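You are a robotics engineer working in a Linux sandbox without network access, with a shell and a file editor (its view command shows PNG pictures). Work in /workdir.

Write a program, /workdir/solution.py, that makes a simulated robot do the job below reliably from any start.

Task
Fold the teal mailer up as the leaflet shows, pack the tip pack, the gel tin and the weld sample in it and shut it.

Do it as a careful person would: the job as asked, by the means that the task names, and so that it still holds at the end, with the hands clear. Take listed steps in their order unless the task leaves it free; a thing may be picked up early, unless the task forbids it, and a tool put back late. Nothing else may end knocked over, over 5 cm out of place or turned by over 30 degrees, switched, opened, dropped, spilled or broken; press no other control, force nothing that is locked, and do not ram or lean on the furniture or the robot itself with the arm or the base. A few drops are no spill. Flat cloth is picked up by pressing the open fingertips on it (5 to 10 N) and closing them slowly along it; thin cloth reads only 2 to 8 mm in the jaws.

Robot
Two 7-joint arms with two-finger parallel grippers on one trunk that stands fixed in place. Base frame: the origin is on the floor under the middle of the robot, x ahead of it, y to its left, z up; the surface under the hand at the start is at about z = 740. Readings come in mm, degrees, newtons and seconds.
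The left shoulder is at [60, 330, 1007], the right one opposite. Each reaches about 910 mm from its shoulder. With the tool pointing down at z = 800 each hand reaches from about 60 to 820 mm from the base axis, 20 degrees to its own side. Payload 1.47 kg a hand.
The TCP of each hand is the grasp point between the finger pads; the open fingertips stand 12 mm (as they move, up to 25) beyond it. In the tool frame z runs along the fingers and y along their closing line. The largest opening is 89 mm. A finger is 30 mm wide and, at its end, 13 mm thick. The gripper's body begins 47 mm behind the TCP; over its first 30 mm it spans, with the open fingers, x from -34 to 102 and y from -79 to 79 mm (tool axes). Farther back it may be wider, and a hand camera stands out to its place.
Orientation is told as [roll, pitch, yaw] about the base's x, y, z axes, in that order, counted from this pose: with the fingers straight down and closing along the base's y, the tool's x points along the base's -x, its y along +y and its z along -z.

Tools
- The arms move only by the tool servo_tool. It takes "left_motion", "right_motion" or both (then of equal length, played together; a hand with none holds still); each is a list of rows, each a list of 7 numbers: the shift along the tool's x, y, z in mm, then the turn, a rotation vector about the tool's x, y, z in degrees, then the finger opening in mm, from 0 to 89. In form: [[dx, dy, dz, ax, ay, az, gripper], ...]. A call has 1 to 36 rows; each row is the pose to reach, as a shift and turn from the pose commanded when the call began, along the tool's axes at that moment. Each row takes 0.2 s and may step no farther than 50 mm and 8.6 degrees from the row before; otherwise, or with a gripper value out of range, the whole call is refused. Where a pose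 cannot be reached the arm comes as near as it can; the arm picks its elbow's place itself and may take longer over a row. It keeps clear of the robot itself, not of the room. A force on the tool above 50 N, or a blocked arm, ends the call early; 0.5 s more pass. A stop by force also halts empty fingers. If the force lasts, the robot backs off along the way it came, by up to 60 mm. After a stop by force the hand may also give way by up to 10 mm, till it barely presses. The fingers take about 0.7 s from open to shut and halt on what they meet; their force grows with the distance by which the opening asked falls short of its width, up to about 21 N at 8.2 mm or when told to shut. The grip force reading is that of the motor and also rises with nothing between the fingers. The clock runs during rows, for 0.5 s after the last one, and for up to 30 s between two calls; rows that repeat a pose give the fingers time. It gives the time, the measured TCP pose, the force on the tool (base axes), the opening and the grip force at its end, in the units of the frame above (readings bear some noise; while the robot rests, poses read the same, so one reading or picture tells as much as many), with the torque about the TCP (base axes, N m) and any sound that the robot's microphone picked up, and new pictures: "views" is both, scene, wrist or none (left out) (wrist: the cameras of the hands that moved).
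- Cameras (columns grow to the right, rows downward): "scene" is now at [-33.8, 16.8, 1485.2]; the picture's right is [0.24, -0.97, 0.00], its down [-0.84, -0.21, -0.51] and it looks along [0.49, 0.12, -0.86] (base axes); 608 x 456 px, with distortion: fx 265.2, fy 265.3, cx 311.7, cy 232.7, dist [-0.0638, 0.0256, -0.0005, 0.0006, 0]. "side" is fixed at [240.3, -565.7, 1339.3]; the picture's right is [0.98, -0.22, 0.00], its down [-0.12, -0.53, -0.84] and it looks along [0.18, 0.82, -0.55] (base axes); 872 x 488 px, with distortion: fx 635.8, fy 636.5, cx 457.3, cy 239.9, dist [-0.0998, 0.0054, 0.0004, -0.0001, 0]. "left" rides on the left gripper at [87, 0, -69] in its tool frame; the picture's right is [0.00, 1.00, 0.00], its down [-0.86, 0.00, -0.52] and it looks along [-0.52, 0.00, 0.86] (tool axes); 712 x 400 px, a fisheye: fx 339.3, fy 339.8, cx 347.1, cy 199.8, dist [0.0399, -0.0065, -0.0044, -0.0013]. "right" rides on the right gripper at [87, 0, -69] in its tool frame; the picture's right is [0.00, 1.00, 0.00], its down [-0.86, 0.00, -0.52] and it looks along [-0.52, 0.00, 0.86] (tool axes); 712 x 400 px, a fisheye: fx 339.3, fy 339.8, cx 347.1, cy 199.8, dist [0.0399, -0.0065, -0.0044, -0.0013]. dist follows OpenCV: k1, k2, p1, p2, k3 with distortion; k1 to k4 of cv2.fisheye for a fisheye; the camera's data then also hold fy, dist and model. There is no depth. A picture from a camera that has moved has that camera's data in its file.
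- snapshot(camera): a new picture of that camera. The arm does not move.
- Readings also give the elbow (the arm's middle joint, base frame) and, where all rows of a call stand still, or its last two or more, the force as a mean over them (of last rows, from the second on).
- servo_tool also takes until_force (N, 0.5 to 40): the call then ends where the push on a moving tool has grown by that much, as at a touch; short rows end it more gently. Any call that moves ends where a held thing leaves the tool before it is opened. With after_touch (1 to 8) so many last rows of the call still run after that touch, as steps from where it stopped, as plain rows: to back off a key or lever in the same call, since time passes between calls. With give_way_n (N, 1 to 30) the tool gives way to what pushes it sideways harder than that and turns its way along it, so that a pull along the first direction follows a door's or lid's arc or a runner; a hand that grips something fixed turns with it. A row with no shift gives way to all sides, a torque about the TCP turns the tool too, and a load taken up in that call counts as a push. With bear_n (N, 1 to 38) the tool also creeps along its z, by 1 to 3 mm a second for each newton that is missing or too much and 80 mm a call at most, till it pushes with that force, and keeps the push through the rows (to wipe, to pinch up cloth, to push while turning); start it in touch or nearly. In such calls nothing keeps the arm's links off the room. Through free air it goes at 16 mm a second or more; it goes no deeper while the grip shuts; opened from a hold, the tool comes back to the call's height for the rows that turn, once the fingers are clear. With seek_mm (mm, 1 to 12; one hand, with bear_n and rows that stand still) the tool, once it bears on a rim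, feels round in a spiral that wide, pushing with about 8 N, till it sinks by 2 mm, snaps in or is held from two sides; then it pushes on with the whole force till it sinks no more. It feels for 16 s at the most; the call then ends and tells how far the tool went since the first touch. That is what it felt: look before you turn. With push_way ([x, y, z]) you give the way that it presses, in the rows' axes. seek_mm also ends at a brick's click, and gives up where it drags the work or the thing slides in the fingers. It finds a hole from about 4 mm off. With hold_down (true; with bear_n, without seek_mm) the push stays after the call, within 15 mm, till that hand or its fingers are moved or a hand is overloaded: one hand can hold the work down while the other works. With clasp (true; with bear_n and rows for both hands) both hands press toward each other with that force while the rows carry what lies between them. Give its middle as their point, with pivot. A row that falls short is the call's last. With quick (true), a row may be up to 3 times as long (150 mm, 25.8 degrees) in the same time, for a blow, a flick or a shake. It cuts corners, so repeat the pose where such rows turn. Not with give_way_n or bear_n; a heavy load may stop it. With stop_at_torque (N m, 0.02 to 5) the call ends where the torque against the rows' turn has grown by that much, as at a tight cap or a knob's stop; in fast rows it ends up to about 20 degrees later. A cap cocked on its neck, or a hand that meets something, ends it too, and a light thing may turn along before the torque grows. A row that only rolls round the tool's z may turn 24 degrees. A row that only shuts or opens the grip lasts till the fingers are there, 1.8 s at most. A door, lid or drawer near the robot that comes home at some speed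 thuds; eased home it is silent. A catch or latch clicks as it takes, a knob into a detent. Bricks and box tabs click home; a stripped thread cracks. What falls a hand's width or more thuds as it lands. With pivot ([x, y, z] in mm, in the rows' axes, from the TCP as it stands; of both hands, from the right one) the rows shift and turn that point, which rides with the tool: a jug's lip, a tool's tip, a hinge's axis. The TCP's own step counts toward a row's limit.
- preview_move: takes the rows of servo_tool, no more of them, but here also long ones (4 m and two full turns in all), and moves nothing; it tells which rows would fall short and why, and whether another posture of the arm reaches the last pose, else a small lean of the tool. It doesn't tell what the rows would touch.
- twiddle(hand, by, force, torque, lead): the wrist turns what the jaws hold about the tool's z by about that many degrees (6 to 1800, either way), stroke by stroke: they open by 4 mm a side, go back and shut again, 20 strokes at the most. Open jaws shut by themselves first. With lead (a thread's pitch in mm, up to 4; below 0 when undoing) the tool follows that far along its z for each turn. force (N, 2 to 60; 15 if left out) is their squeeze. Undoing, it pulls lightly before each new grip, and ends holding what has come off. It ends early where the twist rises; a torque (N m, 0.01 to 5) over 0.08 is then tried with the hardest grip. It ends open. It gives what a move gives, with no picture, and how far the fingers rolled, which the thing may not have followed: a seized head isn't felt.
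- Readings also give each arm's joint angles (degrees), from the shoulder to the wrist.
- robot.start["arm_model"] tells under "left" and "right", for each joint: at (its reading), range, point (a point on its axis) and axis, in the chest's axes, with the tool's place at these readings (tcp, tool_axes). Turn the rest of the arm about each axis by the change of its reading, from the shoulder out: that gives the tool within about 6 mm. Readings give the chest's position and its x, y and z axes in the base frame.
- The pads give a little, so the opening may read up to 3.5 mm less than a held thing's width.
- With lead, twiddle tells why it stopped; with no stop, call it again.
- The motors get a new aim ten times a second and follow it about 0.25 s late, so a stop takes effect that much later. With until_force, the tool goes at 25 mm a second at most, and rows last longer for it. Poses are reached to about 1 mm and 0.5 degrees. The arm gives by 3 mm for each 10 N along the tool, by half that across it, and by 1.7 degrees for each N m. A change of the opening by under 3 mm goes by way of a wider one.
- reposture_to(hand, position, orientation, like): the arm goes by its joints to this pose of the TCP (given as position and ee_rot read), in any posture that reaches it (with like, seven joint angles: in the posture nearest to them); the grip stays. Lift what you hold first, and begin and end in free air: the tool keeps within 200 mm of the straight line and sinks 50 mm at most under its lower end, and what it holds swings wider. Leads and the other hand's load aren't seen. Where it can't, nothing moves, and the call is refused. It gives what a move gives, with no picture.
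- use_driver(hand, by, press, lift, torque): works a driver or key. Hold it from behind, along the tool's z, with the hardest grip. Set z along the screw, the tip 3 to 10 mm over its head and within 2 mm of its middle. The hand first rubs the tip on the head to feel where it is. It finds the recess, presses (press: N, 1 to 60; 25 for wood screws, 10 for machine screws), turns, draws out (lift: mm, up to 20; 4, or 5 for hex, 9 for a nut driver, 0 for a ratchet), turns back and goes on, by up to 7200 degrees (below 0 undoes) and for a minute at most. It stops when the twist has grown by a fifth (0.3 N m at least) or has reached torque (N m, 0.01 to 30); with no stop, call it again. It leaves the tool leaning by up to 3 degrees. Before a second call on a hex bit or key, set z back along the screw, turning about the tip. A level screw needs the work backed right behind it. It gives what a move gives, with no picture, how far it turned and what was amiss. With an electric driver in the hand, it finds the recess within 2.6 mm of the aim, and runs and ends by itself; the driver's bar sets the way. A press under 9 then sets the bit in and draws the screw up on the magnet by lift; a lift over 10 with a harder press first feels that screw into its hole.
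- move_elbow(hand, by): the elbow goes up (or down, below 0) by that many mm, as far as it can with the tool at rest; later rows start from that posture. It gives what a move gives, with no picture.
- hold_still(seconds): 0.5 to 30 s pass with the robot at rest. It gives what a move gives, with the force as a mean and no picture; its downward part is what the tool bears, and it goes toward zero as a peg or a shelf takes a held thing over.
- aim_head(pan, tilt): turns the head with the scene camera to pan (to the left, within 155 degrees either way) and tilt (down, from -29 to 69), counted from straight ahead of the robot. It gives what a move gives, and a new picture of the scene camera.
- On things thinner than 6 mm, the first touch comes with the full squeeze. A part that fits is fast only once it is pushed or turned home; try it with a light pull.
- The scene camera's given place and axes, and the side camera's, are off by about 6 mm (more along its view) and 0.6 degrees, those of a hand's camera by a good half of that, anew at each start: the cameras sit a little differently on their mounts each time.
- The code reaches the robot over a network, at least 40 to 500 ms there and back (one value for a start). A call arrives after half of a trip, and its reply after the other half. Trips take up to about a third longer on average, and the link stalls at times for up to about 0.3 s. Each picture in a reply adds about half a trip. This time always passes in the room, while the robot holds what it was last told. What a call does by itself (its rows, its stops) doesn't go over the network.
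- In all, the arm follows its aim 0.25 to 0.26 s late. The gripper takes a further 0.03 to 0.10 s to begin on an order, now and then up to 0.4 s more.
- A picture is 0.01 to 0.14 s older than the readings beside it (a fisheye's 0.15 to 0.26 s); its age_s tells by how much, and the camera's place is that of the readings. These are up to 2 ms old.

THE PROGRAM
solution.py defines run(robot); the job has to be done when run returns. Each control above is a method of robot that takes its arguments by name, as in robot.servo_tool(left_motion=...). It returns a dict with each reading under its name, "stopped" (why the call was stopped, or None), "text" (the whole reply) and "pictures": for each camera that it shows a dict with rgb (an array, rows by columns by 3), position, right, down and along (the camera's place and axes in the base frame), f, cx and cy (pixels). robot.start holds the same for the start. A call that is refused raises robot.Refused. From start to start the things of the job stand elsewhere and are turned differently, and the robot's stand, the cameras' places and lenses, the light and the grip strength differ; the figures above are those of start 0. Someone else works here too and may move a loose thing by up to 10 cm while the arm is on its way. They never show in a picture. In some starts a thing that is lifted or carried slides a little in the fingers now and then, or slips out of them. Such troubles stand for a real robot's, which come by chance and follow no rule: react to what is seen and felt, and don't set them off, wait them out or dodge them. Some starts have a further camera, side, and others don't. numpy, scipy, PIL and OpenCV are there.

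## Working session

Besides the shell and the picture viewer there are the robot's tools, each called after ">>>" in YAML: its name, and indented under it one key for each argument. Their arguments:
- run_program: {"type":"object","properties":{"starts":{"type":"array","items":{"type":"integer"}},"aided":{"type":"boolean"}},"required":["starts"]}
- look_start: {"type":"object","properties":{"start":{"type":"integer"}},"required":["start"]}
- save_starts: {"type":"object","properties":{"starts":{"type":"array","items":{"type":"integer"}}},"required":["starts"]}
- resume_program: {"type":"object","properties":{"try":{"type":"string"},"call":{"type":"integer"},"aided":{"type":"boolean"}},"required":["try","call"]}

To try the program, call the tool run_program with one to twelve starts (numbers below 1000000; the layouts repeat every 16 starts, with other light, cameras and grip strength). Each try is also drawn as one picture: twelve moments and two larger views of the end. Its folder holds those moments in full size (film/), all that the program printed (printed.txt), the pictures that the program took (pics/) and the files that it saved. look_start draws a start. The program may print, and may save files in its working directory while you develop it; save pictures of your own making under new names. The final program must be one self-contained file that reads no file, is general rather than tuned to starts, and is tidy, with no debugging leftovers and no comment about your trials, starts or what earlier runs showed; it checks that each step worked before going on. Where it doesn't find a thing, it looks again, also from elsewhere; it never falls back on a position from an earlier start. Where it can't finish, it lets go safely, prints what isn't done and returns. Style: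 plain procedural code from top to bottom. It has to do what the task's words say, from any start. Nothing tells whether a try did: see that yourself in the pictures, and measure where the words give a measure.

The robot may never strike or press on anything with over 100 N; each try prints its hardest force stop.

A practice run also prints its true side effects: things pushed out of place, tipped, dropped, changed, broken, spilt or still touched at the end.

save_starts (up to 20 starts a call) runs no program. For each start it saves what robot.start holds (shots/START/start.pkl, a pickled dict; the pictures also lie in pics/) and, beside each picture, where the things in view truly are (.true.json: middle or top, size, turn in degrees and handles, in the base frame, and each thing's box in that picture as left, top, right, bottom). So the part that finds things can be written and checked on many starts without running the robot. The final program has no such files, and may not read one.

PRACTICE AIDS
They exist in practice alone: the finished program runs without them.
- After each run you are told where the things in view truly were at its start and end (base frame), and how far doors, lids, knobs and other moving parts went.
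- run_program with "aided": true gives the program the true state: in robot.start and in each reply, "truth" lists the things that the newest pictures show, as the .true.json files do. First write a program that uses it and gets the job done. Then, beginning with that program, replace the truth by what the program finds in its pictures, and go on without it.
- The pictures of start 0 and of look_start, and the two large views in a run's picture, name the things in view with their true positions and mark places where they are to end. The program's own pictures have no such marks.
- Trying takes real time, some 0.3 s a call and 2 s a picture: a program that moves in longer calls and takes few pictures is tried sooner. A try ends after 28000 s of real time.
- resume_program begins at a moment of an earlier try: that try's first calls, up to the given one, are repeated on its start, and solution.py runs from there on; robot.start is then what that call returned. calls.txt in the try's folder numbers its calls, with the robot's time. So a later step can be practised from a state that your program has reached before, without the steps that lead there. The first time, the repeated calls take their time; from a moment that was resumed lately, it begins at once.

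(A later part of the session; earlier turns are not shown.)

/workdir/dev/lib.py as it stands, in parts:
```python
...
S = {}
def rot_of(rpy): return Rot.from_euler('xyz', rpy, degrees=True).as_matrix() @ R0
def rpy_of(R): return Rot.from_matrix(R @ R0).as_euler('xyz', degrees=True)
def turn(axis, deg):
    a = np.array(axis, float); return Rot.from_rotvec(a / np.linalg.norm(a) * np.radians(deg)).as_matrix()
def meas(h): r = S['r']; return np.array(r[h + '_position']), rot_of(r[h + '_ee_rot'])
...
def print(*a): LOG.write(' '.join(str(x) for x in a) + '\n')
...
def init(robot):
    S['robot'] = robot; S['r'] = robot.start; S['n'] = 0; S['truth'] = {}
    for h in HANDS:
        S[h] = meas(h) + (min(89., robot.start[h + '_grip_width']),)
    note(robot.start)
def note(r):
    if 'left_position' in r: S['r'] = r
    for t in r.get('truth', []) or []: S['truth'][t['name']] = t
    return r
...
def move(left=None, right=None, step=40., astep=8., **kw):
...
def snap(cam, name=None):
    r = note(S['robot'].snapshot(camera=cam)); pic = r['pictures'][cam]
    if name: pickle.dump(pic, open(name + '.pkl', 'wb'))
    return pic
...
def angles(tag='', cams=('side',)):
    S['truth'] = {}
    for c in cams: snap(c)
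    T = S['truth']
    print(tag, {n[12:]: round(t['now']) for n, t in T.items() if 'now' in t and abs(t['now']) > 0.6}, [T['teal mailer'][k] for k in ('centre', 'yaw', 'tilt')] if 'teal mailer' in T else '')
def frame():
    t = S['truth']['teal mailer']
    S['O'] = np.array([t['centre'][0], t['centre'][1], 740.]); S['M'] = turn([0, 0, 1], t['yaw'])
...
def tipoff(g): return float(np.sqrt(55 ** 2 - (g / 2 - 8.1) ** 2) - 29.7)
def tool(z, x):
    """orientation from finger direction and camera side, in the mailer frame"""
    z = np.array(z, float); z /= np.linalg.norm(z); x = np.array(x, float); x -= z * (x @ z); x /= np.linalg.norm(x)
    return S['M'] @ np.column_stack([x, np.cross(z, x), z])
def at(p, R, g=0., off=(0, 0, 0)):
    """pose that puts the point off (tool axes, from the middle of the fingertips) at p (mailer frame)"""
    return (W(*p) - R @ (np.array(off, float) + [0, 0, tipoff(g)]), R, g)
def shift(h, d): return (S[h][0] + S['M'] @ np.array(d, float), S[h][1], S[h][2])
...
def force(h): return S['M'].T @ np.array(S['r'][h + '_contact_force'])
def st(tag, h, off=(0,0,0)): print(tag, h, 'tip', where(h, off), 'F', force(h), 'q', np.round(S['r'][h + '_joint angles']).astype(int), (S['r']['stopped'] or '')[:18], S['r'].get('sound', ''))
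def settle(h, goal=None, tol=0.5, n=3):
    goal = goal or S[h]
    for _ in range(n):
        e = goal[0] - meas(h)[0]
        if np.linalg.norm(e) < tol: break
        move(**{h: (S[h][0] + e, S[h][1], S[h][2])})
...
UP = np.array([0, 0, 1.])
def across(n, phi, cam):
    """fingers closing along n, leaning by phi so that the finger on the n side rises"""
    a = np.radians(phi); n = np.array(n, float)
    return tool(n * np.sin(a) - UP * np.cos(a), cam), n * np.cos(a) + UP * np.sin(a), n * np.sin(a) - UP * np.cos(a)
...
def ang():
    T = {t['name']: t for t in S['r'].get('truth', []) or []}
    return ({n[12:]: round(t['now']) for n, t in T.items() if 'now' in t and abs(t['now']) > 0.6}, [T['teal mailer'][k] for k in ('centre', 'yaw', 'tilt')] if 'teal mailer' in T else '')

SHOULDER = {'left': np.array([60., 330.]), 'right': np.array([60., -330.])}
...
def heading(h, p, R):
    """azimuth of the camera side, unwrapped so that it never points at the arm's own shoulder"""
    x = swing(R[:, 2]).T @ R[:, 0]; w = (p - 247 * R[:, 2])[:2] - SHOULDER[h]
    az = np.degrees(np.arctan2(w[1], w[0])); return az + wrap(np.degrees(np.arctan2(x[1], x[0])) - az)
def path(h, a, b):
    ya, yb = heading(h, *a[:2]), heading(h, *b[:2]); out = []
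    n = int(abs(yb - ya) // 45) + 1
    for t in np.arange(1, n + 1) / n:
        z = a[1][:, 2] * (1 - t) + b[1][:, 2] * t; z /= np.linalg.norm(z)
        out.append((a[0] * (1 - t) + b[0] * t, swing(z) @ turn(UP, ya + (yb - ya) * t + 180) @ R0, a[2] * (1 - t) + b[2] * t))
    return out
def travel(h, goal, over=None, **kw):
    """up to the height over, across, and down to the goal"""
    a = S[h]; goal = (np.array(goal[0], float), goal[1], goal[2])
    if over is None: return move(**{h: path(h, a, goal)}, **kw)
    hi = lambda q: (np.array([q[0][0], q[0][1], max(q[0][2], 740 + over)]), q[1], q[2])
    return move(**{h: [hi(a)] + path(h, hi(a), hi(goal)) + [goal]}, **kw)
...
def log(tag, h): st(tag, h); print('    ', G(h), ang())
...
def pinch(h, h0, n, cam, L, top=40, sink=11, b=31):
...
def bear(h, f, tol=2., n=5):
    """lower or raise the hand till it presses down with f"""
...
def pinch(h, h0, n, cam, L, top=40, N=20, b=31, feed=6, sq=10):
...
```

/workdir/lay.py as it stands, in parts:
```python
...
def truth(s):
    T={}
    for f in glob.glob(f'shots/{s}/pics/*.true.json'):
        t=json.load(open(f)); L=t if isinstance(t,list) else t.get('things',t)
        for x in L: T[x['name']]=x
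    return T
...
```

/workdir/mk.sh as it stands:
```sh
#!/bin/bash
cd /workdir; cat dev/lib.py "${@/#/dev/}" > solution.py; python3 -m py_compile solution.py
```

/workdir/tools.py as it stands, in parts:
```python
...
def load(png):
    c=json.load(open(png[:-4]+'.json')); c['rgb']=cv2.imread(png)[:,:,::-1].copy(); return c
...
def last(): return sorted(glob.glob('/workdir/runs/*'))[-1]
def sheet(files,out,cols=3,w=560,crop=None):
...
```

```bash
cd /workdir; cat > dev/e14.py <<'E'
def main(robot):
    frame(); h = 'left'; n = (0, -1, 0); cam = (1, 0, 0)
    move(right=([400, -200, 1000], rot_of([0, 0, 0]), 0))
    pinch(h, (-30, -51.5, 0), n, cam, 58, top=46, N=15, b=29, feed=4)
    robot.hold_still(seconds=10); angles('later', (h,))
    R = across(n, 0, cam)[0]
    travel(h, at((-30, -66, 70), R, 89)); move(left=at((-30, -66, 5), R, 89), step=10); settle(h); log('straddle', h)
    move(left=[at((-30, -51.5 - 14.5 * (g / 89) ** 2, 5), R, g) for g in np.arange(85, 4, -6.)] + [at((-30, -51.5, 5), R, 0)] * 3); log('closed', h); angles('closed', (h, 'side'))
    for a in (0, 10, 20, 30):
        R, y, z = across(n, a, cam)
        move(left=at(np.array([-30, -51.5, 1.3]) - z * (4 + a * .25), R, 0), astep=4); log('over', h)
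        R, y, z = across(n, a - 18, cam)
        move(left=[at(np.array([-30, -51.5, 1.3]) - z * 12, R, 40)] * 3); log('free', h)
        move(left=[at(np.array([-30, -51.5, 1.3]) - z * 8, R, 0)] * 3)
E
./mk.sh e14.py
```

```text
(no output)
```

>>> run_program:
  starts: [0]
  aided: true

```text
start 0: the program ran to its end; ended at 68 s after 36 calls; force stops 0; side effects: none; picture: runs/021_start0/film.png
truly, at the start (base frame, mm): teal mailer middle [403.0, 233.0, 741.0], turned -86.0 degrees; tip pack middle [325.0, -50.0, 748.0], turned 165.0 degrees; teal mailer inside top [407.0, 234.0, 743.0], turned -86.0 degrees; gel tin middle [529.0, 3.0, 749.0], turned -124.0 degrees; weld sample middle [588.0, -79.0, 749.0], turned 147.0 degrees; teal mailer right inner wall middle [416.0, 48.0, 741.0], turned to -0.0 degrees (shut 90.0, open 0.0); teal mailer right wall top middle [414.0, 79.0, 741.0], turned to -0.0 degrees (shut 90.0, open 0.0); teal mailer right outer wall middle [412.0, 111.0, 741.0], turned to -0.0 degrees (shut 90.0, open 0.0); teal mailer right back ear middle [490.0, 127.0, 741.0], turned to 0.0 degrees (shut 90.0, open 0.0); teal mailer back wall middle [483.0, 239.0, 741.0], turned to -0.0 degrees (shut 90.0, open 0.0); teal mailer left back ear middle [474.0, 351.0, 741.0], turned to 0.0 degrees (shut 90.0, open 0.0); teal mailer left outer wall middle [394.0, 356.0, 741.0], turned to -0.0 degrees (shut 90.0, open 0.0); teal mailer right front ear middle [332.0, 116.0, 741.0], turned to -0.0 degrees (shut 90.0, open 0.0); teal mailer lid middle [562.0, 245.0, 741.0], turned to -0.0 degrees (shut 90.0, open 0.0); teal mailer left wall top middle [392.0, 388.0, 741.0], turned to -0.0 degrees (shut 90.0, open 0.0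); teal mailer front wall middle [323.0, 228.0, 741.0], turned to 0.0 degrees (shut 90.0, open 0.0)
truly, at the end (base frame, mm): teal mailer middle [410.0, 233.0, 741.0], turned -86.0 degrees; tip pack middle [325.0, -50.0, 748.0], turned 165.0 degrees; teal mailer inside top [414.0, 234.0, 743.0], turned -86.0 degrees; gel tin middle [529.0, 3.0, 749.0], turned -124.0 degrees; weld sample middle [588.0, -79.0, 749.0], turned 147.0 degrees; teal mailer front wall middle [330.0, 228.0, 742.0], turned to 0.1 degrees (shut 90.0, open 0.0); teal mailer left front ear middle [324.0, 341.0, 742.0], turned to 0.3 degrees (shut 90.0, open 0.0); teal mailer left outer wall middle [403.0, 356.0, 742.0], turned to 0.1 degrees (shut 90.0, open 0.0); teal mailer back wall middle [491.0, 238.0, 741.0], turned to -0.0 degrees (shut 90.0, open 0.0); teal mailer left wall top middle [401.0, 388.0, 742.0], turned to -0.0 degrees (shut 90.0, open 0.0); teal mailer right front ear middle [338.0, 116.0, 742.0], turned to 0.0 degrees (shut 90.0, open 0.0); teal mailer left back ear middle [482.0, 351.0, 742.0], turned to 0.3 degrees (shut 90.0, open 0.0); teal mailer right outer wall middle [418.0, 111.0, 742.0], turned to 0.1 degrees (shut 90.0, open 0.0); teal mailer left inner wall middle [399.0, 419.0, 742.0], turned to -0.0 degrees (shut 90.0, open 0.0); teal mailer right back ear middle [496.0, 126.0, 742.0], turned to 0.2 degrees (shut 90.0, open 0.0); teal mailer right wall top middle [420.0, 79.0, 742.0], turned to -0.0 degrees (shut 90.0, open 0.0)
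truly, parts that move: teal mailer right inner wall turns from 90 (shut) to 0 (open) degrees: -0 at the start, -0 to -0 on the way, -0 at the end; teal mailer right wall top turns from 90 (shut) to 0 (open) degrees: -0 at the start, -0 to -0 on the way, -0 at the end; teal mailer right outer wall turns from 90 (shut) to 0 (open) degrees: -0 at the start, -0 to 0.5 on the way, 0.1 at the end; teal mailer right back ear turns from 90 (shut) to 0 (open) degrees: 0 at the start, 0 to 0.2 on the way, 0.2 at the end; teal mailer back wall turns from 90 (shut) to 0 (open) degrees: -0 at the start, -0 to -0 on the way, -0 at the end; teal mailer left back ear turns from 90 (shut) to 0 (open) degrees: 0 at the start, 0 to 0.3 on the way, 0.3 at the end; teal mailer left outer wall turns from 90 (shut) to 0 (open) degrees: -0 at the start, -0 to 0.2 on the way, 0.1 at the end; teal mailer right front ear turns from 90 (shut) to 0 (open) degrees: -0 at the start, -0 to -0 on the way, 0 at the end
```

```bash
cd /workdir; ./lg
```

```text
== /workdir/runs/021_start0
down left tip [-29.5 -72.    2. ] F [-0.7 -0.3 10.5] q [ 35  -6 -22 169 -10  15 -63]  
     (88.9, 0.0, [0.01, 0.28, -0.04]) ({}, [[403.0, 233.0, 741.0], -86.0, 0])
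meet left tip [-29.6 -71.    1.3] F [ 1.2 -3.2  7.7] q [ 34  -7 -22 169 -11  16 -63]  
     (80.3, 5.6, [-0.04, 0.21, 0.1]) ({}, [[401.0, 233.0, 741.0], -86.0, 0])
press 2.7 left tip [-29.5 -70.8   1. ] F [ 0.3 -3.5 13.4] q [ 34  -7 -22 169 -11  16 -63]  
     (80.7, 6.3, [0.01, 0.38, 0.03]) ({}, [[401.0, 233.0, 741.0], -86.0, 0])
sq left tip [-29.2 -70.7   0.4] F [ 0.2 -7.8 26. ] q [ 34  -8 -22 169 -11  17 -63]  
     (73.8, 11.0, [0.37, 1.62, 0.14]) ({}, [[405.0, 233.0, 742.0], -86.0, 0])
roll left tip [-29.6 -53.5  27.3] F [-0.1 -0.7  1.7] q [ 31  28 -26 120  17  82 -93]  
     (50.1, 0.1, [0.04, 0.0, -0.02]) ({}, [[406.0, 233.0, 742.0], -86.0, 0])
free {} [[410.0, 233.0, 741.0], -86.0, 0]
later {} [[410.0, 233.0, 741.0], -86.0, 0]
straddle left tip [-29.2 -65.4   4.7] F [0.1 0.3 0.9] q [ 38  -4 -24 165  -6  19 -68]  
     (88.7, 0.0, [0.01, 0.01, -0.02]) ({}, [[410.0, 233.0, 741.0], -86.0, 0])
closed left tip [-29.8 -51.9   4.6] F [-0.4  0.5  0.2] q [ 37  -6 -25 163  -6  22 -68]  
     (0.0, 16.6, [0.02, 0.01, 0.01]) ({}, [[410.0, 233.0, 742.0], -86.0, 0])
closed {} [[410.0, 233.0, 742.0], -86.0, 0]
over left tip [-29.6 -51.7   6. ] F [ 0.1 -0.1  0.1] q [ 37  -6 -25 163  -6  23 -68]  
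     (0.0, 16.8, [0.0, -0.02, 0.0]) ({}, [[410.0, 233.0, 742.0], -86.0, 0])
free left tip [-30.6 -55.1  12.9] F [-0.3 -0.7 -0.1] q [  1 -10   0 171 -69   1 -16]  
     (40.1, 0.0, [0.0, 0.0, 0.01]) ({}, [[410.0, 233.0, 742.0], -86.0, 0])
over left tip [-30.1 -51.2   8.4] F [ 0.3  1.2 -0.6] q [ 35   0 -24 153   5  36 -78]  
     (0.1, 16.5, [0.01, -0.01, 0.03]) ({}, [[410.0, 233.0, 742.0], -86.0, 0])
free left tip [-30.3 -53.5  13. ] F [ 0.5  0.8 -0.6] q [ 28 -11 -18 169 -21  14 -56]  
     (39.5, 0.1, [-0.06, 0.0, 0.01]) ({}, [[410.0, 233.0, 742.0], -86.0, 0])
over left tip [-30.8 -48.9  10.1] F [ 0.4 -0.3 -0.8] q [ 34   8 -24 143  11  50 -84]  
     (0.2, 16.6, [-0.02, -0.03, 0.0]) ({}, [[410.0, 233.0, 742.0], -86.0, 0])
free left tip [-30.4 -51.   12.9] F [ 0.4  0.3 -0.1] q [ 35  -6 -23 161  -4  27 -70]  
     (39.4, 0.1, [0.0, 0.0, 0.02]) ({}, [[410.0, 233.0, 742.0], -86.0, 0])
over left tip [-30.  -44.7  11.2] F [-0.2 -0.6 -0.2] q [ 36  18 -28 132  16  63 -90]  
     (0.0, 17.1, [0.01, -0.01, 0.0]) ({}, [[410.0, 233.0, 742.0], -86.0, 0])
free left tip [-30.7 -49.2  13.1] F [-0.1  0.5  0.2] q [ 41   1 -29 151   6  40 -79]  
     (40.0, 0.1, [0.03, 0.03, -0.01]) ({}, [[410.0, 233.0, 741.0], -86.0, 0])
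```

```bash
cd /workdir; cat >> dev/lib.py <<'E'

def leaning(lean, cam):
    """tool whose wrist is displaced by lean = (deg toward u, deg toward v)"""
    return tool([-np.tan(np.radians(lean[0])), -np.tan(np.radians(lean[1])), -1], cam)
def lowest(R, g):
    return min((R @ [x, y, 0])[2] for x in (-13, 13) for y in (-g / 2 - 6, g / 2 + 6))
def hold(h, uv, R, g=0., f=20., z=2.7, over=None):
    c = np.array([*uv, z - lowest(R, g)])
    travel(h, at(c + [0, 0, 40], R, g), over); move(**{h: at(c + [0, 0, 4], R, g)}, step=15); move(**{h: at(c - [0, 0, 2], R, g)}, step=3)
    bear(h, f, 3); log('hold', h)
def park(h, over=None):
    travel(h, ([380, 330 if h == 'left' else -200, 1100], rot_of([0, 0, 90 if h == 'left' else -90]), S[h][2]), over)
E
cat > dev/e15.py <<'E'
def main(robot):
    frame(); n = np.array([0, -1., 0]); cam = (-1, 0, 0); u0 = 45; g = 50
    # pictures of the left hand
    travel('right', ([400, -200, 1000], rot_of([0, 0, 0]), 89))
    travel('left', ([420, 200, 900], rot_of([0, 0, 0]), 0))
    Rc = np.column_stack([[0, .515, .857], [1, 0, 0], [0, .857, -.515]]); Rc = turn([1, 0, 0], 62) @ Rc @ turn([0, 0, 1], 0)
    Rc = np.column_stack([[0, -.515, .857], [-1, 0, 0], [0, .857, .515]]); Rc[:, 1] = np.cross(Rc[:, 2], Rc[:, 0])
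    snap('side'); snap('scene')
    travel('left', ([420, 200, 900], rot_of([0, 0, 90]), 0)); snap('side')
    travel('left', ([420, 200, 900], rot_of([0, 0, 90]), 89)); snap('side')
    hold('left', (u0, 80), leaning((-25, 15), (0, 1, 0)))
    R, y, z = across(n, -6, cam); h = 'right'
    side = np.sign(R[:, 1] @ S['M'] @ n); A = (0, side * g / 2, 0)
    E = lambda th, r=161: np.array([u0, 51.5 - r * np.cos(np.radians(th)), r * np.sin(np.radians(th))])
    travel(h, at(E(0, 166) + UP * 50, R, g, A), 200); move(right=at(E(0, 166) + UP * 4, R, g, A), step=20); settle(h)
    move(right=shift(h, (0, 0, -4)), step=2); bear(h, 3, 1.2); st('table', h, A)
    for i in range(10):
        F = -force(h)[1]
        if F > 7: break
        move(right=shift(h, (0, 6 if i == 0 else np.clip((8.5 - F) / 2, 1.5, 3), 0)), step=2); st('in', h, A)
    c = S['M'].T @ (S[h][0] + R @ (np.array(A) + [0, 0, tipoff(g)]) - S['O']); r = 51.5 - c[1]; print('cmd', c, r)
    for th0, th1 in ((0, 4), (4, 12), (12, 22), (22, 34)):
        move(right=[at(E(th, r - min(th, 15) / 15) + [c[0] - u0, 0, c[2]], R, g, A) for th in np.arange(th0 + 2, th1 + 1, 2.)]); st('arc', h, A); print(ang())
    snap('side'); snap(h)
    move(right=shift(h, (0, -30, 10))); log('free', h)
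E
./mk.sh e15.py
```

```text
(no output)
```

>>> run_program:
  starts: [0]
  aided: true

```text
start 0: the program ran to its end; ended at 23 s after 16 calls; force stops 0; side effects: sample box back is still touched; picture: runs/022_start0/film.png
truly, at the start (base frame, mm): teal mailer middle [403.0, 233.0, 741.0], turned -86.0 degrees; tip pack middle [325.0, -50.0, 748.0], turned 165.0 degrees; teal mailer inside top [407.0, 234.0, 743.0], turned -86.0 degrees; gel tin middle [529.0, 3.0, 749.0], turned -124.0 degrees; weld sample middle [588.0, -79.0, 749.0], turned 147.0 degrees; teal mailer right inner wall middle [416.0, 48.0, 741.0], turned to -0.0 degrees (shut 90.0, open 0.0); teal mailer right wall top middle [414.0, 79.0, 741.0], turned to -0.0 degrees (shut 90.0, open 0.0); teal mailer right outer wall middle [412.0, 111.0, 741.0], turned to -0.0 degrees (shut 90.0, open 0.0); teal mailer right back ear middle [490.0, 127.0, 741.0], turned to 0.0 degrees (shut 90.0, open 0.0); teal mailer back wall middle [483.0, 239.0, 741.0], turned to -0.0 degrees (shut 90.0, open 0.0); teal mailer left back ear middle [474.0, 351.0, 741.0], turned to 0.0 degrees (shut 90.0, open 0.0); teal mailer left outer wall middle [394.0, 356.0, 741.0], turned to -0.0 degrees (shut 90.0, open 0.0); teal mailer right front ear middle [332.0, 116.0, 741.0], turned to -0.0 degrees (shut 90.0, open 0.0); teal mailer lid middle [562.0, 245.0, 741.0], turned to -0.0 degrees (shut 90.0, open 0.0); teal mailer left wall top middle [392.0, 388.0, 741.0], turned to -0.0 degrees (shut 90.0, open 0.0); teal mailer front wall middle [323.0, 228.0, 741.0], turned to 0.0 degrees (shut 90.0, open 0.0)
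truly, at the end (base frame, mm): teal mailer middle [403.0, 233.0, 742.0], turned -86.0 degrees; tip pack middle [325.0, -50.0, 748.0], turned 165.0 degrees; teal mailer inside top [407.0, 234.0, 743.0], turned -86.0 degrees; gel tin middle [529.0, 3.0, 749.0], turned -124.0 degrees; weld sample middle [588.0, -79.0, 749.0], turned 147.0 degrees; teal mailer back wall middle [484.0, 239.0, 741.0], turned to -0.0 degrees (shut 90.0, open 0.0); teal mailer right back ear middle [490.0, 127.0, 742.0], turned to 0.1 degrees (shut 90.0, open 0.0); teal mailer lid middle [562.0, 245.0, 741.0], turned to 0.1 degrees (shut 90.0, open 0.0); teal mailer right lid wing middle [570.0, 142.0, 742.0], turned to 0.2 degrees (shut 90.0, open 0.0); teal mailer right outer wall middle [412.0, 111.0, 742.0], turned to 0.0 degrees (shut 90.0, open 0.0); teal mailer right wall top middle [414.0, 79.0, 742.0], turned to -0.0 degrees (shut 90.0, open 0.0); teal mailer left back ear middle [474.0, 351.0, 742.0], turned to 0.1 degrees (shut 90.0, open 0.0); teal mailer tuck flap middle [637.0, 250.0, 742.0], turned to -0.0 degrees (shut 90.0, open 0.0); teal mailer left lid wing middle [555.0, 348.0, 742.0], turned to 0.1 degrees (shut 90.0, open 0.0); teal mailer front wall middle [323.0, 228.0, 742.0], turned to -0.0 degrees (shut 90.0, open 0.0); teal mailer right inner wall middle [417.0, 48.0, 742.0], turned to -0.0 degrees (shut 90.0, open 0.0)
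truly, parts that move: teal mailer right inner wall turns from 90 (shut) to 0 (open) degrees: -0 at the start, -0 to -0 on the way, -0 at the end; teal mailer right wall top turns from 90 (shut) to 0 (open) degrees: -0 at the start, -0 to -0 on the way, -0 at the end; teal mailer right outer wall turns from 90 (shut) to 0 (open) degrees: -0 at the start, -0 to -0 on the way, 0 at the end; teal mailer right back ear turns from 90 (shut) to 0 (open) degrees: 0 at the start, 0 to 0.1 on the way, 0.1 at the end; teal mailer back wall turns from 90 (shut) to 0 (open) degrees: -0 at the start, -0 to -0 on the way, -0 at the end; teal mailer left back ear turns from 90 (shut) to 0 (open) degrees: 0 at the start, 0 to 0.1 on the way, 0.1 at the end; teal mailer left outer wall turns from 90 (shut) to 0 (open) degrees: -0 at the start, -0 to -0 on the way, -0 at the end; teal mailer right front ear turns from 90 (shut) to 0 (open) degrees: -0 at the start, -0 to -0 on the way, -0 at the end
```

```bash
cd /workdir; ./lg; python3 -c "
import tools,glob
tools.sheet(sorted(glob.glob(tools.last()+'/pics/*.png'))[4:],'tmp/a.png',2,780)"
```

```text
== /workdir/runs/022_start0
hold left tip [45.2 80.7  6.2] F [-0.8 -7.4 18.1] q [ 35  27 -31 122  50  58 -30]  
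     (0.1, 16.9, [-0.04, 0.03, 0.02]) ({}, [[403.0, 233.0, 742.0], -86.0, 0])
  !! right err 140.6 10.0 right hand out of reach, approached as far as the arm can: row 12 (row 12: the arm would meet the other arm; short by 14.0 mm and 3.0 degrees) | right joints allow a turn about the tool's z of: [210.0, -30.0]
ABORT
 left tip [45.3 80.9  6.3] F [-0.6 -6.7 18.9] q [ 35  27 -31 122  50  58 -30]  
 right tip [ 91.6 -82.7 185.1] F [ 0.1 -0.9  0.2] q [ 35  13  29 107 -13  59 -34]  
abort {} [[403.0, 233.0, 742.0], -86.0, 0]
```

View /workdir/tmp/a.png

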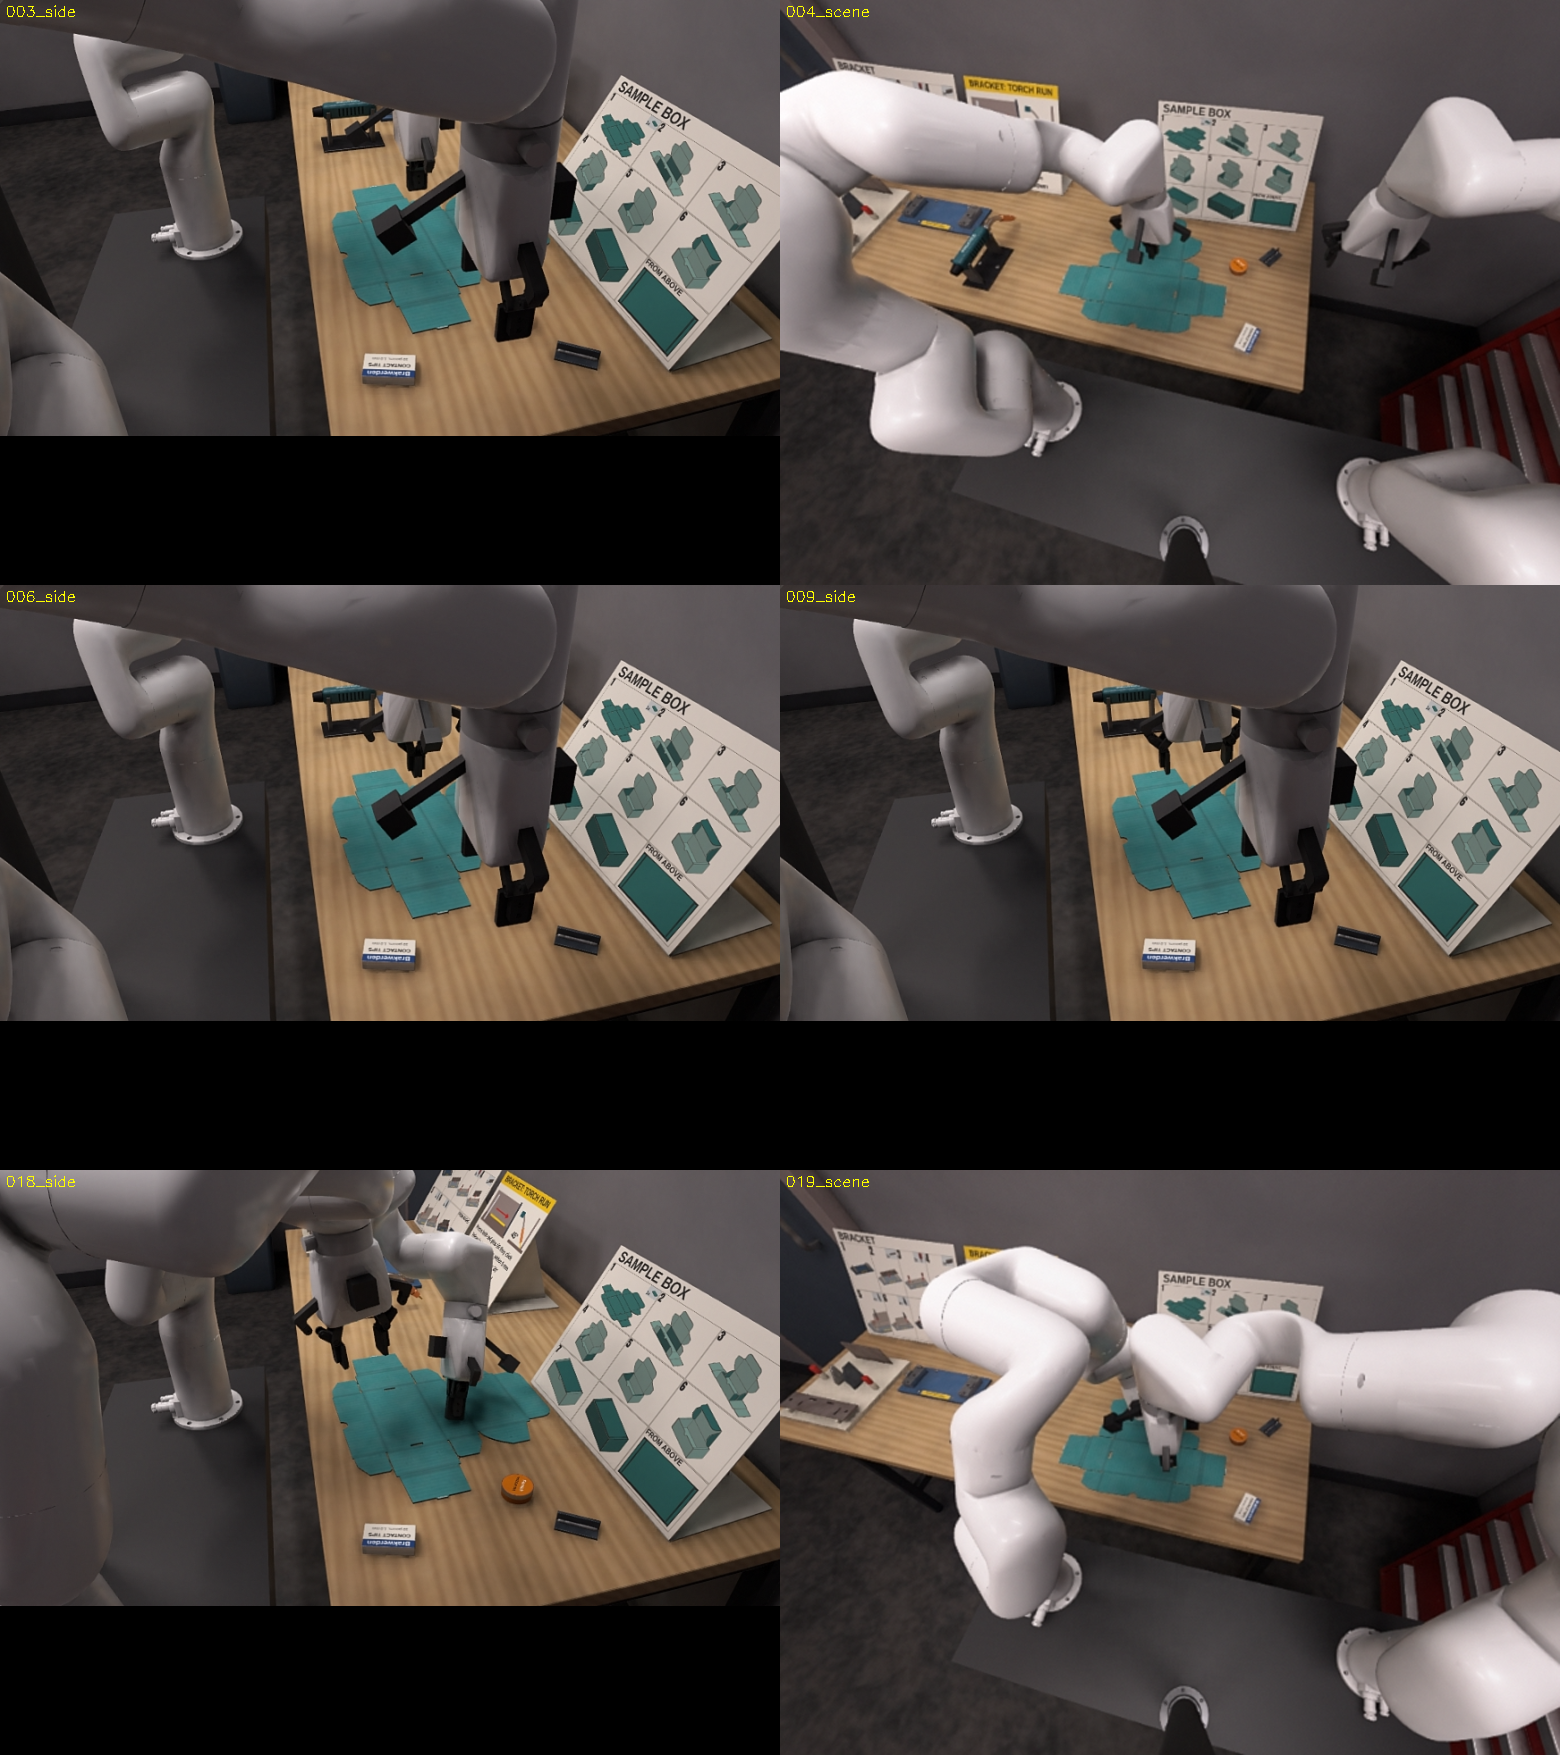

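```bash
cd /workdir; cat >> dev/lib.py <<'E'

from scipy.optimize import least_squares
def rodrigues(a, t):
    K = np.array([[0, -a[2], a[1]], [a[2], 0, -a[0]], [-a[1], a[0], 0]]); return np.eye(3) + np.sin(t) * K + (1 - np.cos(t)) * K @ K
def fk(h, q):
    st = S['start']; m = st['arm_model'][h]; R = np.array(st['chest axes'], float).T; t = np.array(st['chest position'], float); pts = []
    for i in range(7):
        a = np.array(m['axis'][i]); c = np.array(m['point'][i]); pts.append(R @ c + t)
        Q = rodrigues(a / np.linalg.norm(a), np.radians(q[i] - m['at'][i])); t = t + R @ (c - Q @ c); R = R @ Q
    return R @ m['tcp'] + t, R @ np.array(m['tool_axes']).T, np.array(pts)
def swivel(h, pts):
    d = pts[5] - pts[0]; d /= np.linalg.norm(d); side = np.cross(UP, d); side /= np.linalg.norm(side); e = pts[3] - pts[0]
    return np.degrees(np.arctan2(e @ side, e @ np.cross(d, side))) * (1 if h == 'left' else -1)
def ik(h, p, R, out=15., seed=None):
    s = 1 if h == 'right' else -1
    w = (p - 247 * R[:, 2])[:2] - SHOULDER[h]; az = np.degrees(np.arctan2(w[1], w[0]))
    lim = np.array(S['start']['arm_model'][h]['range'])
    q0 = np.array([s * az, 15, 0, 120, 0, 45, s * (az - heading(h, p, R))]) if seed is None else np.array(seed, float)
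    def res(q):
        a, Q, pts = fk(h, q)
        return np.r_[a - p, 3 * Rot.from_matrix(R.T @ Q).as_rotvec(degrees=True), .1 * (swivel(h, pts) - out)]
    r = least_squares(res, np.clip(q0, lim[:, 0] + 3, lim[:, 1] - 3), bounds=(lim[:, 0] + 2, lim[:, 1] - 2), max_nfev=40)
    return r.x, np.linalg.norm(r.fun[:6])
def posture(h, goal=None, out=15.):
    p, R, g = goal or S[h]; q, err = ik(h, p, R, out)
    r = note(S['robot'].reposture_to(hand=h, position=[float(x) for x in p], orientation=rpy_of(R).tolist(), like=q.tolist()))
    S[h] = meas(h) + (S[h][2],); print('posture', h, q, round(err, 1), np.round(r[h + '_joint angles']))
E
sed -i "s/    S\['robot'\] = robot; S\['r'\] = robot.start;/    S['robot'] = robot; S['start'] = robot.start; S['r'] = robot.start;/" dev/lib.py
sed -i "s/np.round(S\['r'\]\[h + '_joint angles'\]).astype(int), (S/np.round(S['r'][h + '_joint angles']).astype(int), 'sw%d' % swivel(h, fk(h, S['r'][h + '_joint angles'])[2]), (S/" dev/lib.py
cat > off.py <<'E'
import pickle,builtins,os,lay
os.chdir('/workdir/tmp'); exec(open('/workdir/dev/lib.py').read()); os.chdir('/workdir'); print=builtins.print
def layout(s):
    S['start']=pickle.load(open(f'shots/{s}/start.pkl','rb')); S['truth']=lay.truth(s); frame()
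def setframe(x,y,yaw): S['O']=np.array([x,y,740.]); S['M']=turn(UP,yaw)
def spheres(h,q,g=50):
    p,R,P=fk(h,q); out=[]
    def seg(a,b,r,n=6): out.extend((*(a+(b-a)*t),r) for t in np.linspace(0,1,n))
    seg(P[0]-[0,0,250],P[0],65); seg(P[0],P[2],62); seg(P[2],P[3],62,2); seg(P[3],P[4],58,8); seg(P[4],P[6],50,3); seg(P[6]-R[:,2]*110,P[6],45,4)
    T=lambda *a:p+R@np.array(a,float)
    seg(T(0,-30,-75),T(0,30,-75),36,3); seg(T(0,-15,-115),T(0,15,-115),38,2); seg(T(-42,0,-85),T(-42,0,-105),20,2); seg(T(30,0,-110),T(87,0,-72),14,4); seg(T(87,0,-72),T(87,0,-72),20,1)
    for s in (-1,1): seg(T(0,s*(g/2+30),-40),T(0,s*(g/2+5),8),15,4)
    return np.array(out)
def clear(ql,qr,gl=0,gr=50):
    a,b=spheres('left',ql,gl),spheres('right',qr,gr); D=np.linalg.norm(a[:,None,:3]-b[None,:,:3],axis=2)-a[:,None,3]-b[None,:,3]
    i,j=np.unravel_index(D.argmin(),D.shape); return int(D.min()),int(i),int(j)
E
cat > tmp/t.py <<'E'
import sys; sys.path.insert(0,'/workdir'); from off import *
layout(0); print(clear([35,27,-31,122,50,58,-30],[35,13,29,107,-13,59,-34]), swivel('left',fk('left',[35,27,-31,122,50,58,-30])[2]))
for s in range(16):
    layout(s); u0=45 if s!=7 else -55; o=[]
    for lean,out in (((-25,15),20),((-35,15),35)):
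        H=at((u0,80,6),leaning(lean,(0,1,0)),0); ql,el=ik('left',H[0],H[1],out); c=[]
        for th in (0,58):
            R=across((0,-1,0),-6,(-1,0,0))[0]; P=at((u0,51.5-161*np.cos(np.radians(th))+25,161*np.sin(np.radians(th))-th/3),R,50)
            qr,er=ik('right',P[0],P[1],15); c.append((clear(ql,qr),round(er)))
        o.append((round(el),c))
    print(s,o,np.round(ql),np.round(qr))
E
python3 tmp/t.py
```

```text
(25, 16, 26) -13.519586457916756
0 [(0, [((83, 34, 31), 0), ((28, 21, 40), 0)]), (0, [((87, 34, 31), 0), ((35, 21, 40), 0)])] [-55.  43.  57. 127.  -0.  40.  -1.] [ 37.  33.  27.  91. -23.  58. -22.]
1 [(0, [((83, 34, 31), 0), ((34, 21, 31), 0)]), (0, [((87, 34, 31), 0), ((42, 31, 48), 0)])] [-35.  39.  61. 155.  34. -42.  53.] [  14.   28.   33.  101.  -14.   51. -122.]
2 [(0, [((83, 34, 31), 0), ((28, 21, 40), 0)]), (0, [((87, 34, 31), 0), ((32, 21, 40), 0)])] [-41.  37.  57. 133.   7.  39.  -9.] [ 19.  20.  47. 114. -26.  54.   3.]
3 [(0, [((37, 18, 25), 0), ((0, 18, 26), 0)]), (0, [((66, 18, 25), 0), ((18, 20, 40), 0)])] [-20.  50.  48. 104.  -6.  62. -14.] [ 23.  24.  37. 105. -24.  58.  19.]
4 [(0, [((83, 34, 31), 0), ((36, 34, 48), 0)]), (0, [((87, 34, 31), 0), ((42, 31, 48), 0)])] [-45.  40.  58. 137.  16.  11.  14.] [  8.  21.  44. 113. -23.  48. -55.]
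5 [(0, [((36, 18, 25), 0), ((4, 19, 24), 0)]), (0, [((68, 18, 25), 0), ((18, 20, 40), 0)])] [-32.  52.  47.  98.  -5.  63. -12.] [ 40.  42.  22.  74. -23.  66.  -5.]
6 [(0, [((83, 34, 31), 0), ((28, 21, 40), 0)]), (0, [((87, 34, 31), 0), ((34, 21, 40), 0)])] [-54.  38.  60. 137.   6.  32.  -3.] [ 26.  24.  38. 107. -25.  53. -16.]
7 [(0, [((83, 34, 31), 0), ((36, 34, 48), 0)]), (0, [((87, 34, 31), 0), ((42, 31, 48), 0)])] [107.  40. -62. 157.  32.  -4. 159.] [ 42.  50.   5.  58.   2.  73. 173.]
8 [(0, [((66, 5, 25), 0), ((29, 21, 40), 0)]), (0, [((66, 5, 25), 0), ((32, 21, 40), 0)])] [-73.  39.  66. 141.  -5.  41.  -7.] [ 47.  35.  26.  87. -23.  61.  -8.]
9 [(0, [((83, 34, 31), 0), ((28, 21, 40), 0)]), (0, [((87, 34, 31), 0), ((35, 21, 40), 0)])] [-81.  38.  68. 145.   0.  30.  -1.] [ 45.  35.  26.  87. -23.  58. -30.]
10 [(0, [((83, 34, 31), 0), ((31, 21, 40), 0)]), (0, [((87, 34, 31), 0), ((41, 21, 40), 0)])] [-64.  37.  70. 152.  11.  12.   9.] [ 10.  18.  52. 118. -25.  48. -35.]
11 [(0, [((83, 34, 31), 0), ((29, 21, 40), 0)]), (0, [((87, 34, 31), 0), ((33, 21, 40), 0)])] [-43.  37.  55. 132.  12.  34.  -6.] [ 19.  22.  43. 111. -25.  52. -15.]
12 [(0, [((83, 34, 31), 0), ((34, 21, 40), 0)]), (0, [((87, 34, 31), 0), ((39, 21, 40), 0)])] [-61.  36.  64. 145.  24.   9.   6.] [ 26.  28.  32. 100. -21.  51. -61.]
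13 [(0, [((83, 34, 31), 0), ((28, 21, 40), 0)]), (0, [((86, 2, 40), 0), ((33, 21, 40), 0)])] [-74.  36.  68. 146.   3.  32.  -5.] [ 41.  30.  30.  96. -24.  56. -18.]
14 [(0, [((83, 34, 31), 0), ((31, 21, 40), 0)]), (0, [((87, 34, 31), 0), ((41, 21, 40), 0)])] [-51.  43.  56. 128.   4.  28.   9.] [ 27.  31.  30.  96. -22.  54. -43.]
15 [(0, [((83, 34, 31), 0), ((28, 21, 40), 0)]), (0, [((87, 34, 31), 0), ((35, 21, 40), 0)])] [-74.  39.  65. 141.  -0.  33.  -1.] [ 43.  35.  26.  88. -23.  58. -27.]
```

```bash
cd /workdir; cat > dev/e15.py <<'E'
def main(robot):
    frame(); n = np.array([0, -1., 0]); cam = (-1, 0, 0); u0 = 45; g = 50
    travel('right', ([400, -200, 1000], rot_of([0, 0, -90]), g))
    Rh = leaning((-30, 15), (0, 1, 0))
    travel('left', at((u0, 80, 150), Rh, 0)); posture('left', out=35)
    hold('left', (u0, 80), Rh)
    R, y, z = across(n, -6, cam); h = 'right'
    side = np.sign(R[:, 1] @ S['M'] @ n); A = (0, side * g / 2, 0)
    E = lambda th, r=161: np.array([u0, 51.5 - r * np.cos(np.radians(th)), r * np.sin(np.radians(th))])
    travel(h, at(E(0, 166) + UP * 50, R, g, A), 150); move(right=at(E(0, 166) + UP * 4, R, g, A), step=20); settle(h)
    move(right=shift(h, (0, 0, -4)), step=2); bear(h, 3, 1.2); st('table', h, A)
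    for i in range(10):
        F = -force(h)[1]
        if F > 7: break
        move(right=shift(h, (0, 6 if i == 0 else np.clip((8.5 - F) / 2, 1.5, 3), 0)), step=2); st('in', h, A)
    c = S['M'].T @ (S[h][0] + R @ (np.array(A) + [0, 0, tipoff(g)]) - S['O']); r = 51.5 - c[1]; print('cmd', c, r)
    for th0, th1 in ((0, 4), (4, 12), (12, 22), (22, 34), (34, 46)):
        move(right=[at(E(th, r - min(th, 15) / 15) + [c[0] - u0, 0, c[2]], R, g, A) for th in np.arange(th0 + 2, th1 + 1, 2.)]); st('arc', h, A); print(ang())
    snap('side'); snap(h)
    move(right=shift(h, (0, -30, 10))); log('free', h)
E
./mk.sh e15.py
```

```text
(no output)
```

>>> run_program:
  starts: [0]
  aided: true

```text
start 0: the program ran to its end; ended at 46 s after 26 calls; force stops 0; side effects: sample box back is still touched; picture: runs/023_start0/film.png
truly, at the start (base frame, mm): teal mailer middle [403.0, 233.0, 741.0], turned -86.0 degrees; tip pack middle [325.0, -50.0, 748.0], turned 165.0 degrees; teal mailer inside top [407.0, 234.0, 743.0], turned -86.0 degrees; gel tin middle [529.0, 3.0, 749.0], turned -124.0 degrees; weld sample middle [588.0, -79.0, 749.0], turned 147.0 degrees; teal mailer right inner wall middle [416.0, 48.0, 741.0], turned to -0.0 degrees (shut 90.0, open 0.0); teal mailer right wall top middle [414.0, 79.0, 741.0], turned to -0.0 degrees (shut 90.0, open 0.0); teal mailer right outer wall middle [412.0, 111.0, 741.0], turned to -0.0 degrees (shut 90.0, open 0.0); teal mailer right back ear middle [490.0, 127.0, 741.0], turned to 0.0 degrees (shut 90.0, open 0.0); teal mailer back wall middle [483.0, 239.0, 741.0], turned to -0.0 degrees (shut 90.0, open 0.0); teal mailer left back ear middle [474.0, 351.0, 741.0], turned to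 0.0 degrees (shut 90.0, open 0.0); teal mailer left outer wall middle [394.0, 356.0, 741.0], turned to -0.0 degrees (shut 90.0, open 0.0); teal mailer right front ear middle [332.0, 116.0, 741.0], turned to -0.0 degrees (shut 90.0, open 0.0); teal mailer lid middle [562.0, 245.0, 741.0], turned to -0.0 degrees (shut 90.0, open 0.0); teal mailer left wall top middle [392.0, 388.0, 741.0], turned to -0.0 degrees (shut 90.0, open 0.0); teal mailer front wall middle [323.0, 228.0, 741.0], turned to 0.0 degrees (shut 90.0, open 0.0)
truly, at the end (base frame, mm): teal mailer middle [407.0, 233.0, 751.0], turned -86.0 degrees; tip pack middle [325.0, -50.0, 748.0], turned 165.0 degrees; teal mailer inside top [411.0, 233.0, 752.0], turned -86.0 degrees; gel tin middle [529.0, 3.0, 749.0], turned -124.0 degrees; weld sample middle [588.0, -79.0, 749.0], turned 147.0 degrees; teal mailer back wall middle [486.0, 239.0, 742.0], turned to 10.8 degrees (shut 90.0, open 0.0); teal mailer right back ear middle [493.0, 126.0, 742.0], turned to 0.2 degrees (shut 90.0, open 0.0); teal mailer lid middle [565.0, 244.0, 742.0], turned to 0.5 degrees (shut 90.0, open 0.0); teal mailer right lid wing middle [573.0, 141.0, 742.0], turned to 0.4 degrees (shut 90.0, open 0.0); teal mailer right outer wall middle [416.0, 111.0, 752.0], turned to 1.2 degrees (shut 90.0, open 0.0); teal mailer front wall middle [328.0, 227.0, 767.0], turned to 0.3 degrees (shut 90.0, open 0.0); teal mailer right front ear middle [337.0, 115.0, 767.0], turned to 0.0 degrees (shut 90.0, open 0.0); teal mailer right wall top middle [418.0, 79.0, 753.0], turned to -0.0 degrees (shut 90.0, open 0.0); teal mailer left back ear middle [477.0, 351.0, 742.0], turned to 0.1 degrees (shut 90.0, open 0.0); teal mailer tuck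 flap middle [640.0, 250.0, 742.0], turned to -0.0 degrees (shut 90.0, open 0.0); teal mailer left lid wing middle [558.0, 347.0, 742.0], turned to 0.1 degrees (shut 90.0, open 0.0)
truly, parts that move: teal mailer right inner wall turns from 90 (shut) to 0 (open) degrees: -0 at the start, -0 to -0 on the way, -0 at the end; teal mailer right wall top turns from 90 (shut) to 0 (open) degrees: -0 at the start, -0 to -0 on the way, -0 at the end; teal mailer right outer wall turns from 90 (shut) to 0 (open) degrees: -0 at the start, -0 to 1.2 on the way, 1.2 at the end; teal mailer right back ear turns from 90 (shut) to 0 (open) degrees: 0 at the start, 0 to 0.2 on the way, 0.2 at the end; teal mailer back wall turns from 90 (shut) to 0 (open) degrees: -0 at the start, -0 to 40.2 on the way, 10.8 at the end; teal mailer left back ear turns from 90 (shut) to 0 (open) degrees: 0 at the start, 0 to 0.1 on the way, 0.1 at the end; teal mailer left outer wall turns from 90 (shut) to 0 (open) degrees: -0 at the start, -0 to -0 on the way, -0 at the end; teal mailer right front ear turns from 90 (shut) to 0 (open) degrees: -0 at the start, -0 to -0 on the way, 0 at the end
```

```bash
cd /workdir; ./lg
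```

```text
== /workdir/runs/023_start0
posture left [-72.4  33.7  82.6 122.3  -1.7  59.3  12.1] 0.0 [-72.  32.  82. 122.  -0.  59.  11.]
hold left tip [45.6 80.7  6.7] F [-5.2 -6.8 21.6] q [-55  44  60 126 -11  41   9] sw37  
     (0.0, 17.3, [-0.01, -0.01, 0.06]) ({}, [[403.0, 233.0, 742.0], -86.0, 0])
table right tip [  44.9 -115.2    1.1] F [0.5 0.8 2.9] q [ 44  36  23 106 -29  41  -9] sw13  
in right tip [  44.4 -109.4    1. ] F [ 0.2 -1.5  2.1] q [ 44  37  23 105 -29  41 -10] sw13  
in right tip [  44.8 -108.3    1.1] F [-0.4 -4.8  1.5] q [ 44  37  23 104 -29  42 -10] sw13  
in right tip [  44.8 -108.     1. ] F [ 0.7 -3.7  1.4] q [ 43  37  23 104 -28  42 -10] sw13  
in right tip [  44.5 -107.3    0.9] F [-0.  -6.   3.9] q [ 43  37  23 104 -28  42 -11] sw13  
in right tip [  44.5 -106.5    1. ] F [ 1.2 -7.8  4.6] q [ 43  37  24 104 -28  42 -11] sw13  
cmd [ 44.8 -99.7   0.3] 151.18887090715583
arc right tip [  45.7 -105.3    8.7] F [ 0.4 -7.4 -0.4] q [ 43  36  24 104 -28  43 -12] sw13  
({'back wall': 2, 'front wall': 1}, [[405.0, 232.0, 744.0], -86.0, 2])
arc right tip [  45.5 -102.3   29.2] F [ 0.5 -8.4 -0.3] q [ 42  34  25 103 -26  45 -13] sw13  
({'back wall': 8, 'front wall': 4}, [[406.0, 232.0, 749.0], -86.0, 9])
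arc right tip [ 45.2 -94.9  55.1] F [ 0.9 -8.2  1.3] q [ 41  32  26 102 -24  49 -15] sw13  
({'back wall': 16, 'front wall': 8}, [[408.0, 233.0, 757.0], -86.0, 17])
arc right tip [ 44.6 -80.1  84.8] F [ 2.5 -9.5  3.8] q [ 40  31  26  98 -23  53 -18] sw13  
({'back wall': 28, 'front wall': 9}, [[412.0, 233.0, 766.0], -86.0, 28])
arc right tip [ 44.2 -58.6 112.1] F [ 2.7 -9.6  7.3] q [ 39  31  27  94 -22  57 -21] sw13  
({'back wall': 40, 'front wall': 9, 'right outer wall': 1}, [[419.0, 234.0, 775.0], -86.0, 41])
free right tip [ 46.  -56.2 120.7] F [ 0.  -0.8 -0.2] q [ 39  28  27  98 -21  56 -18] sw12  
     (49.7, 0.0, [-0.02, -0.08, 0.0]) ({'back wall': 11, 'right outer wall': 1}, [[407.0, 233.0, 751.0], -86.0, 11])
```

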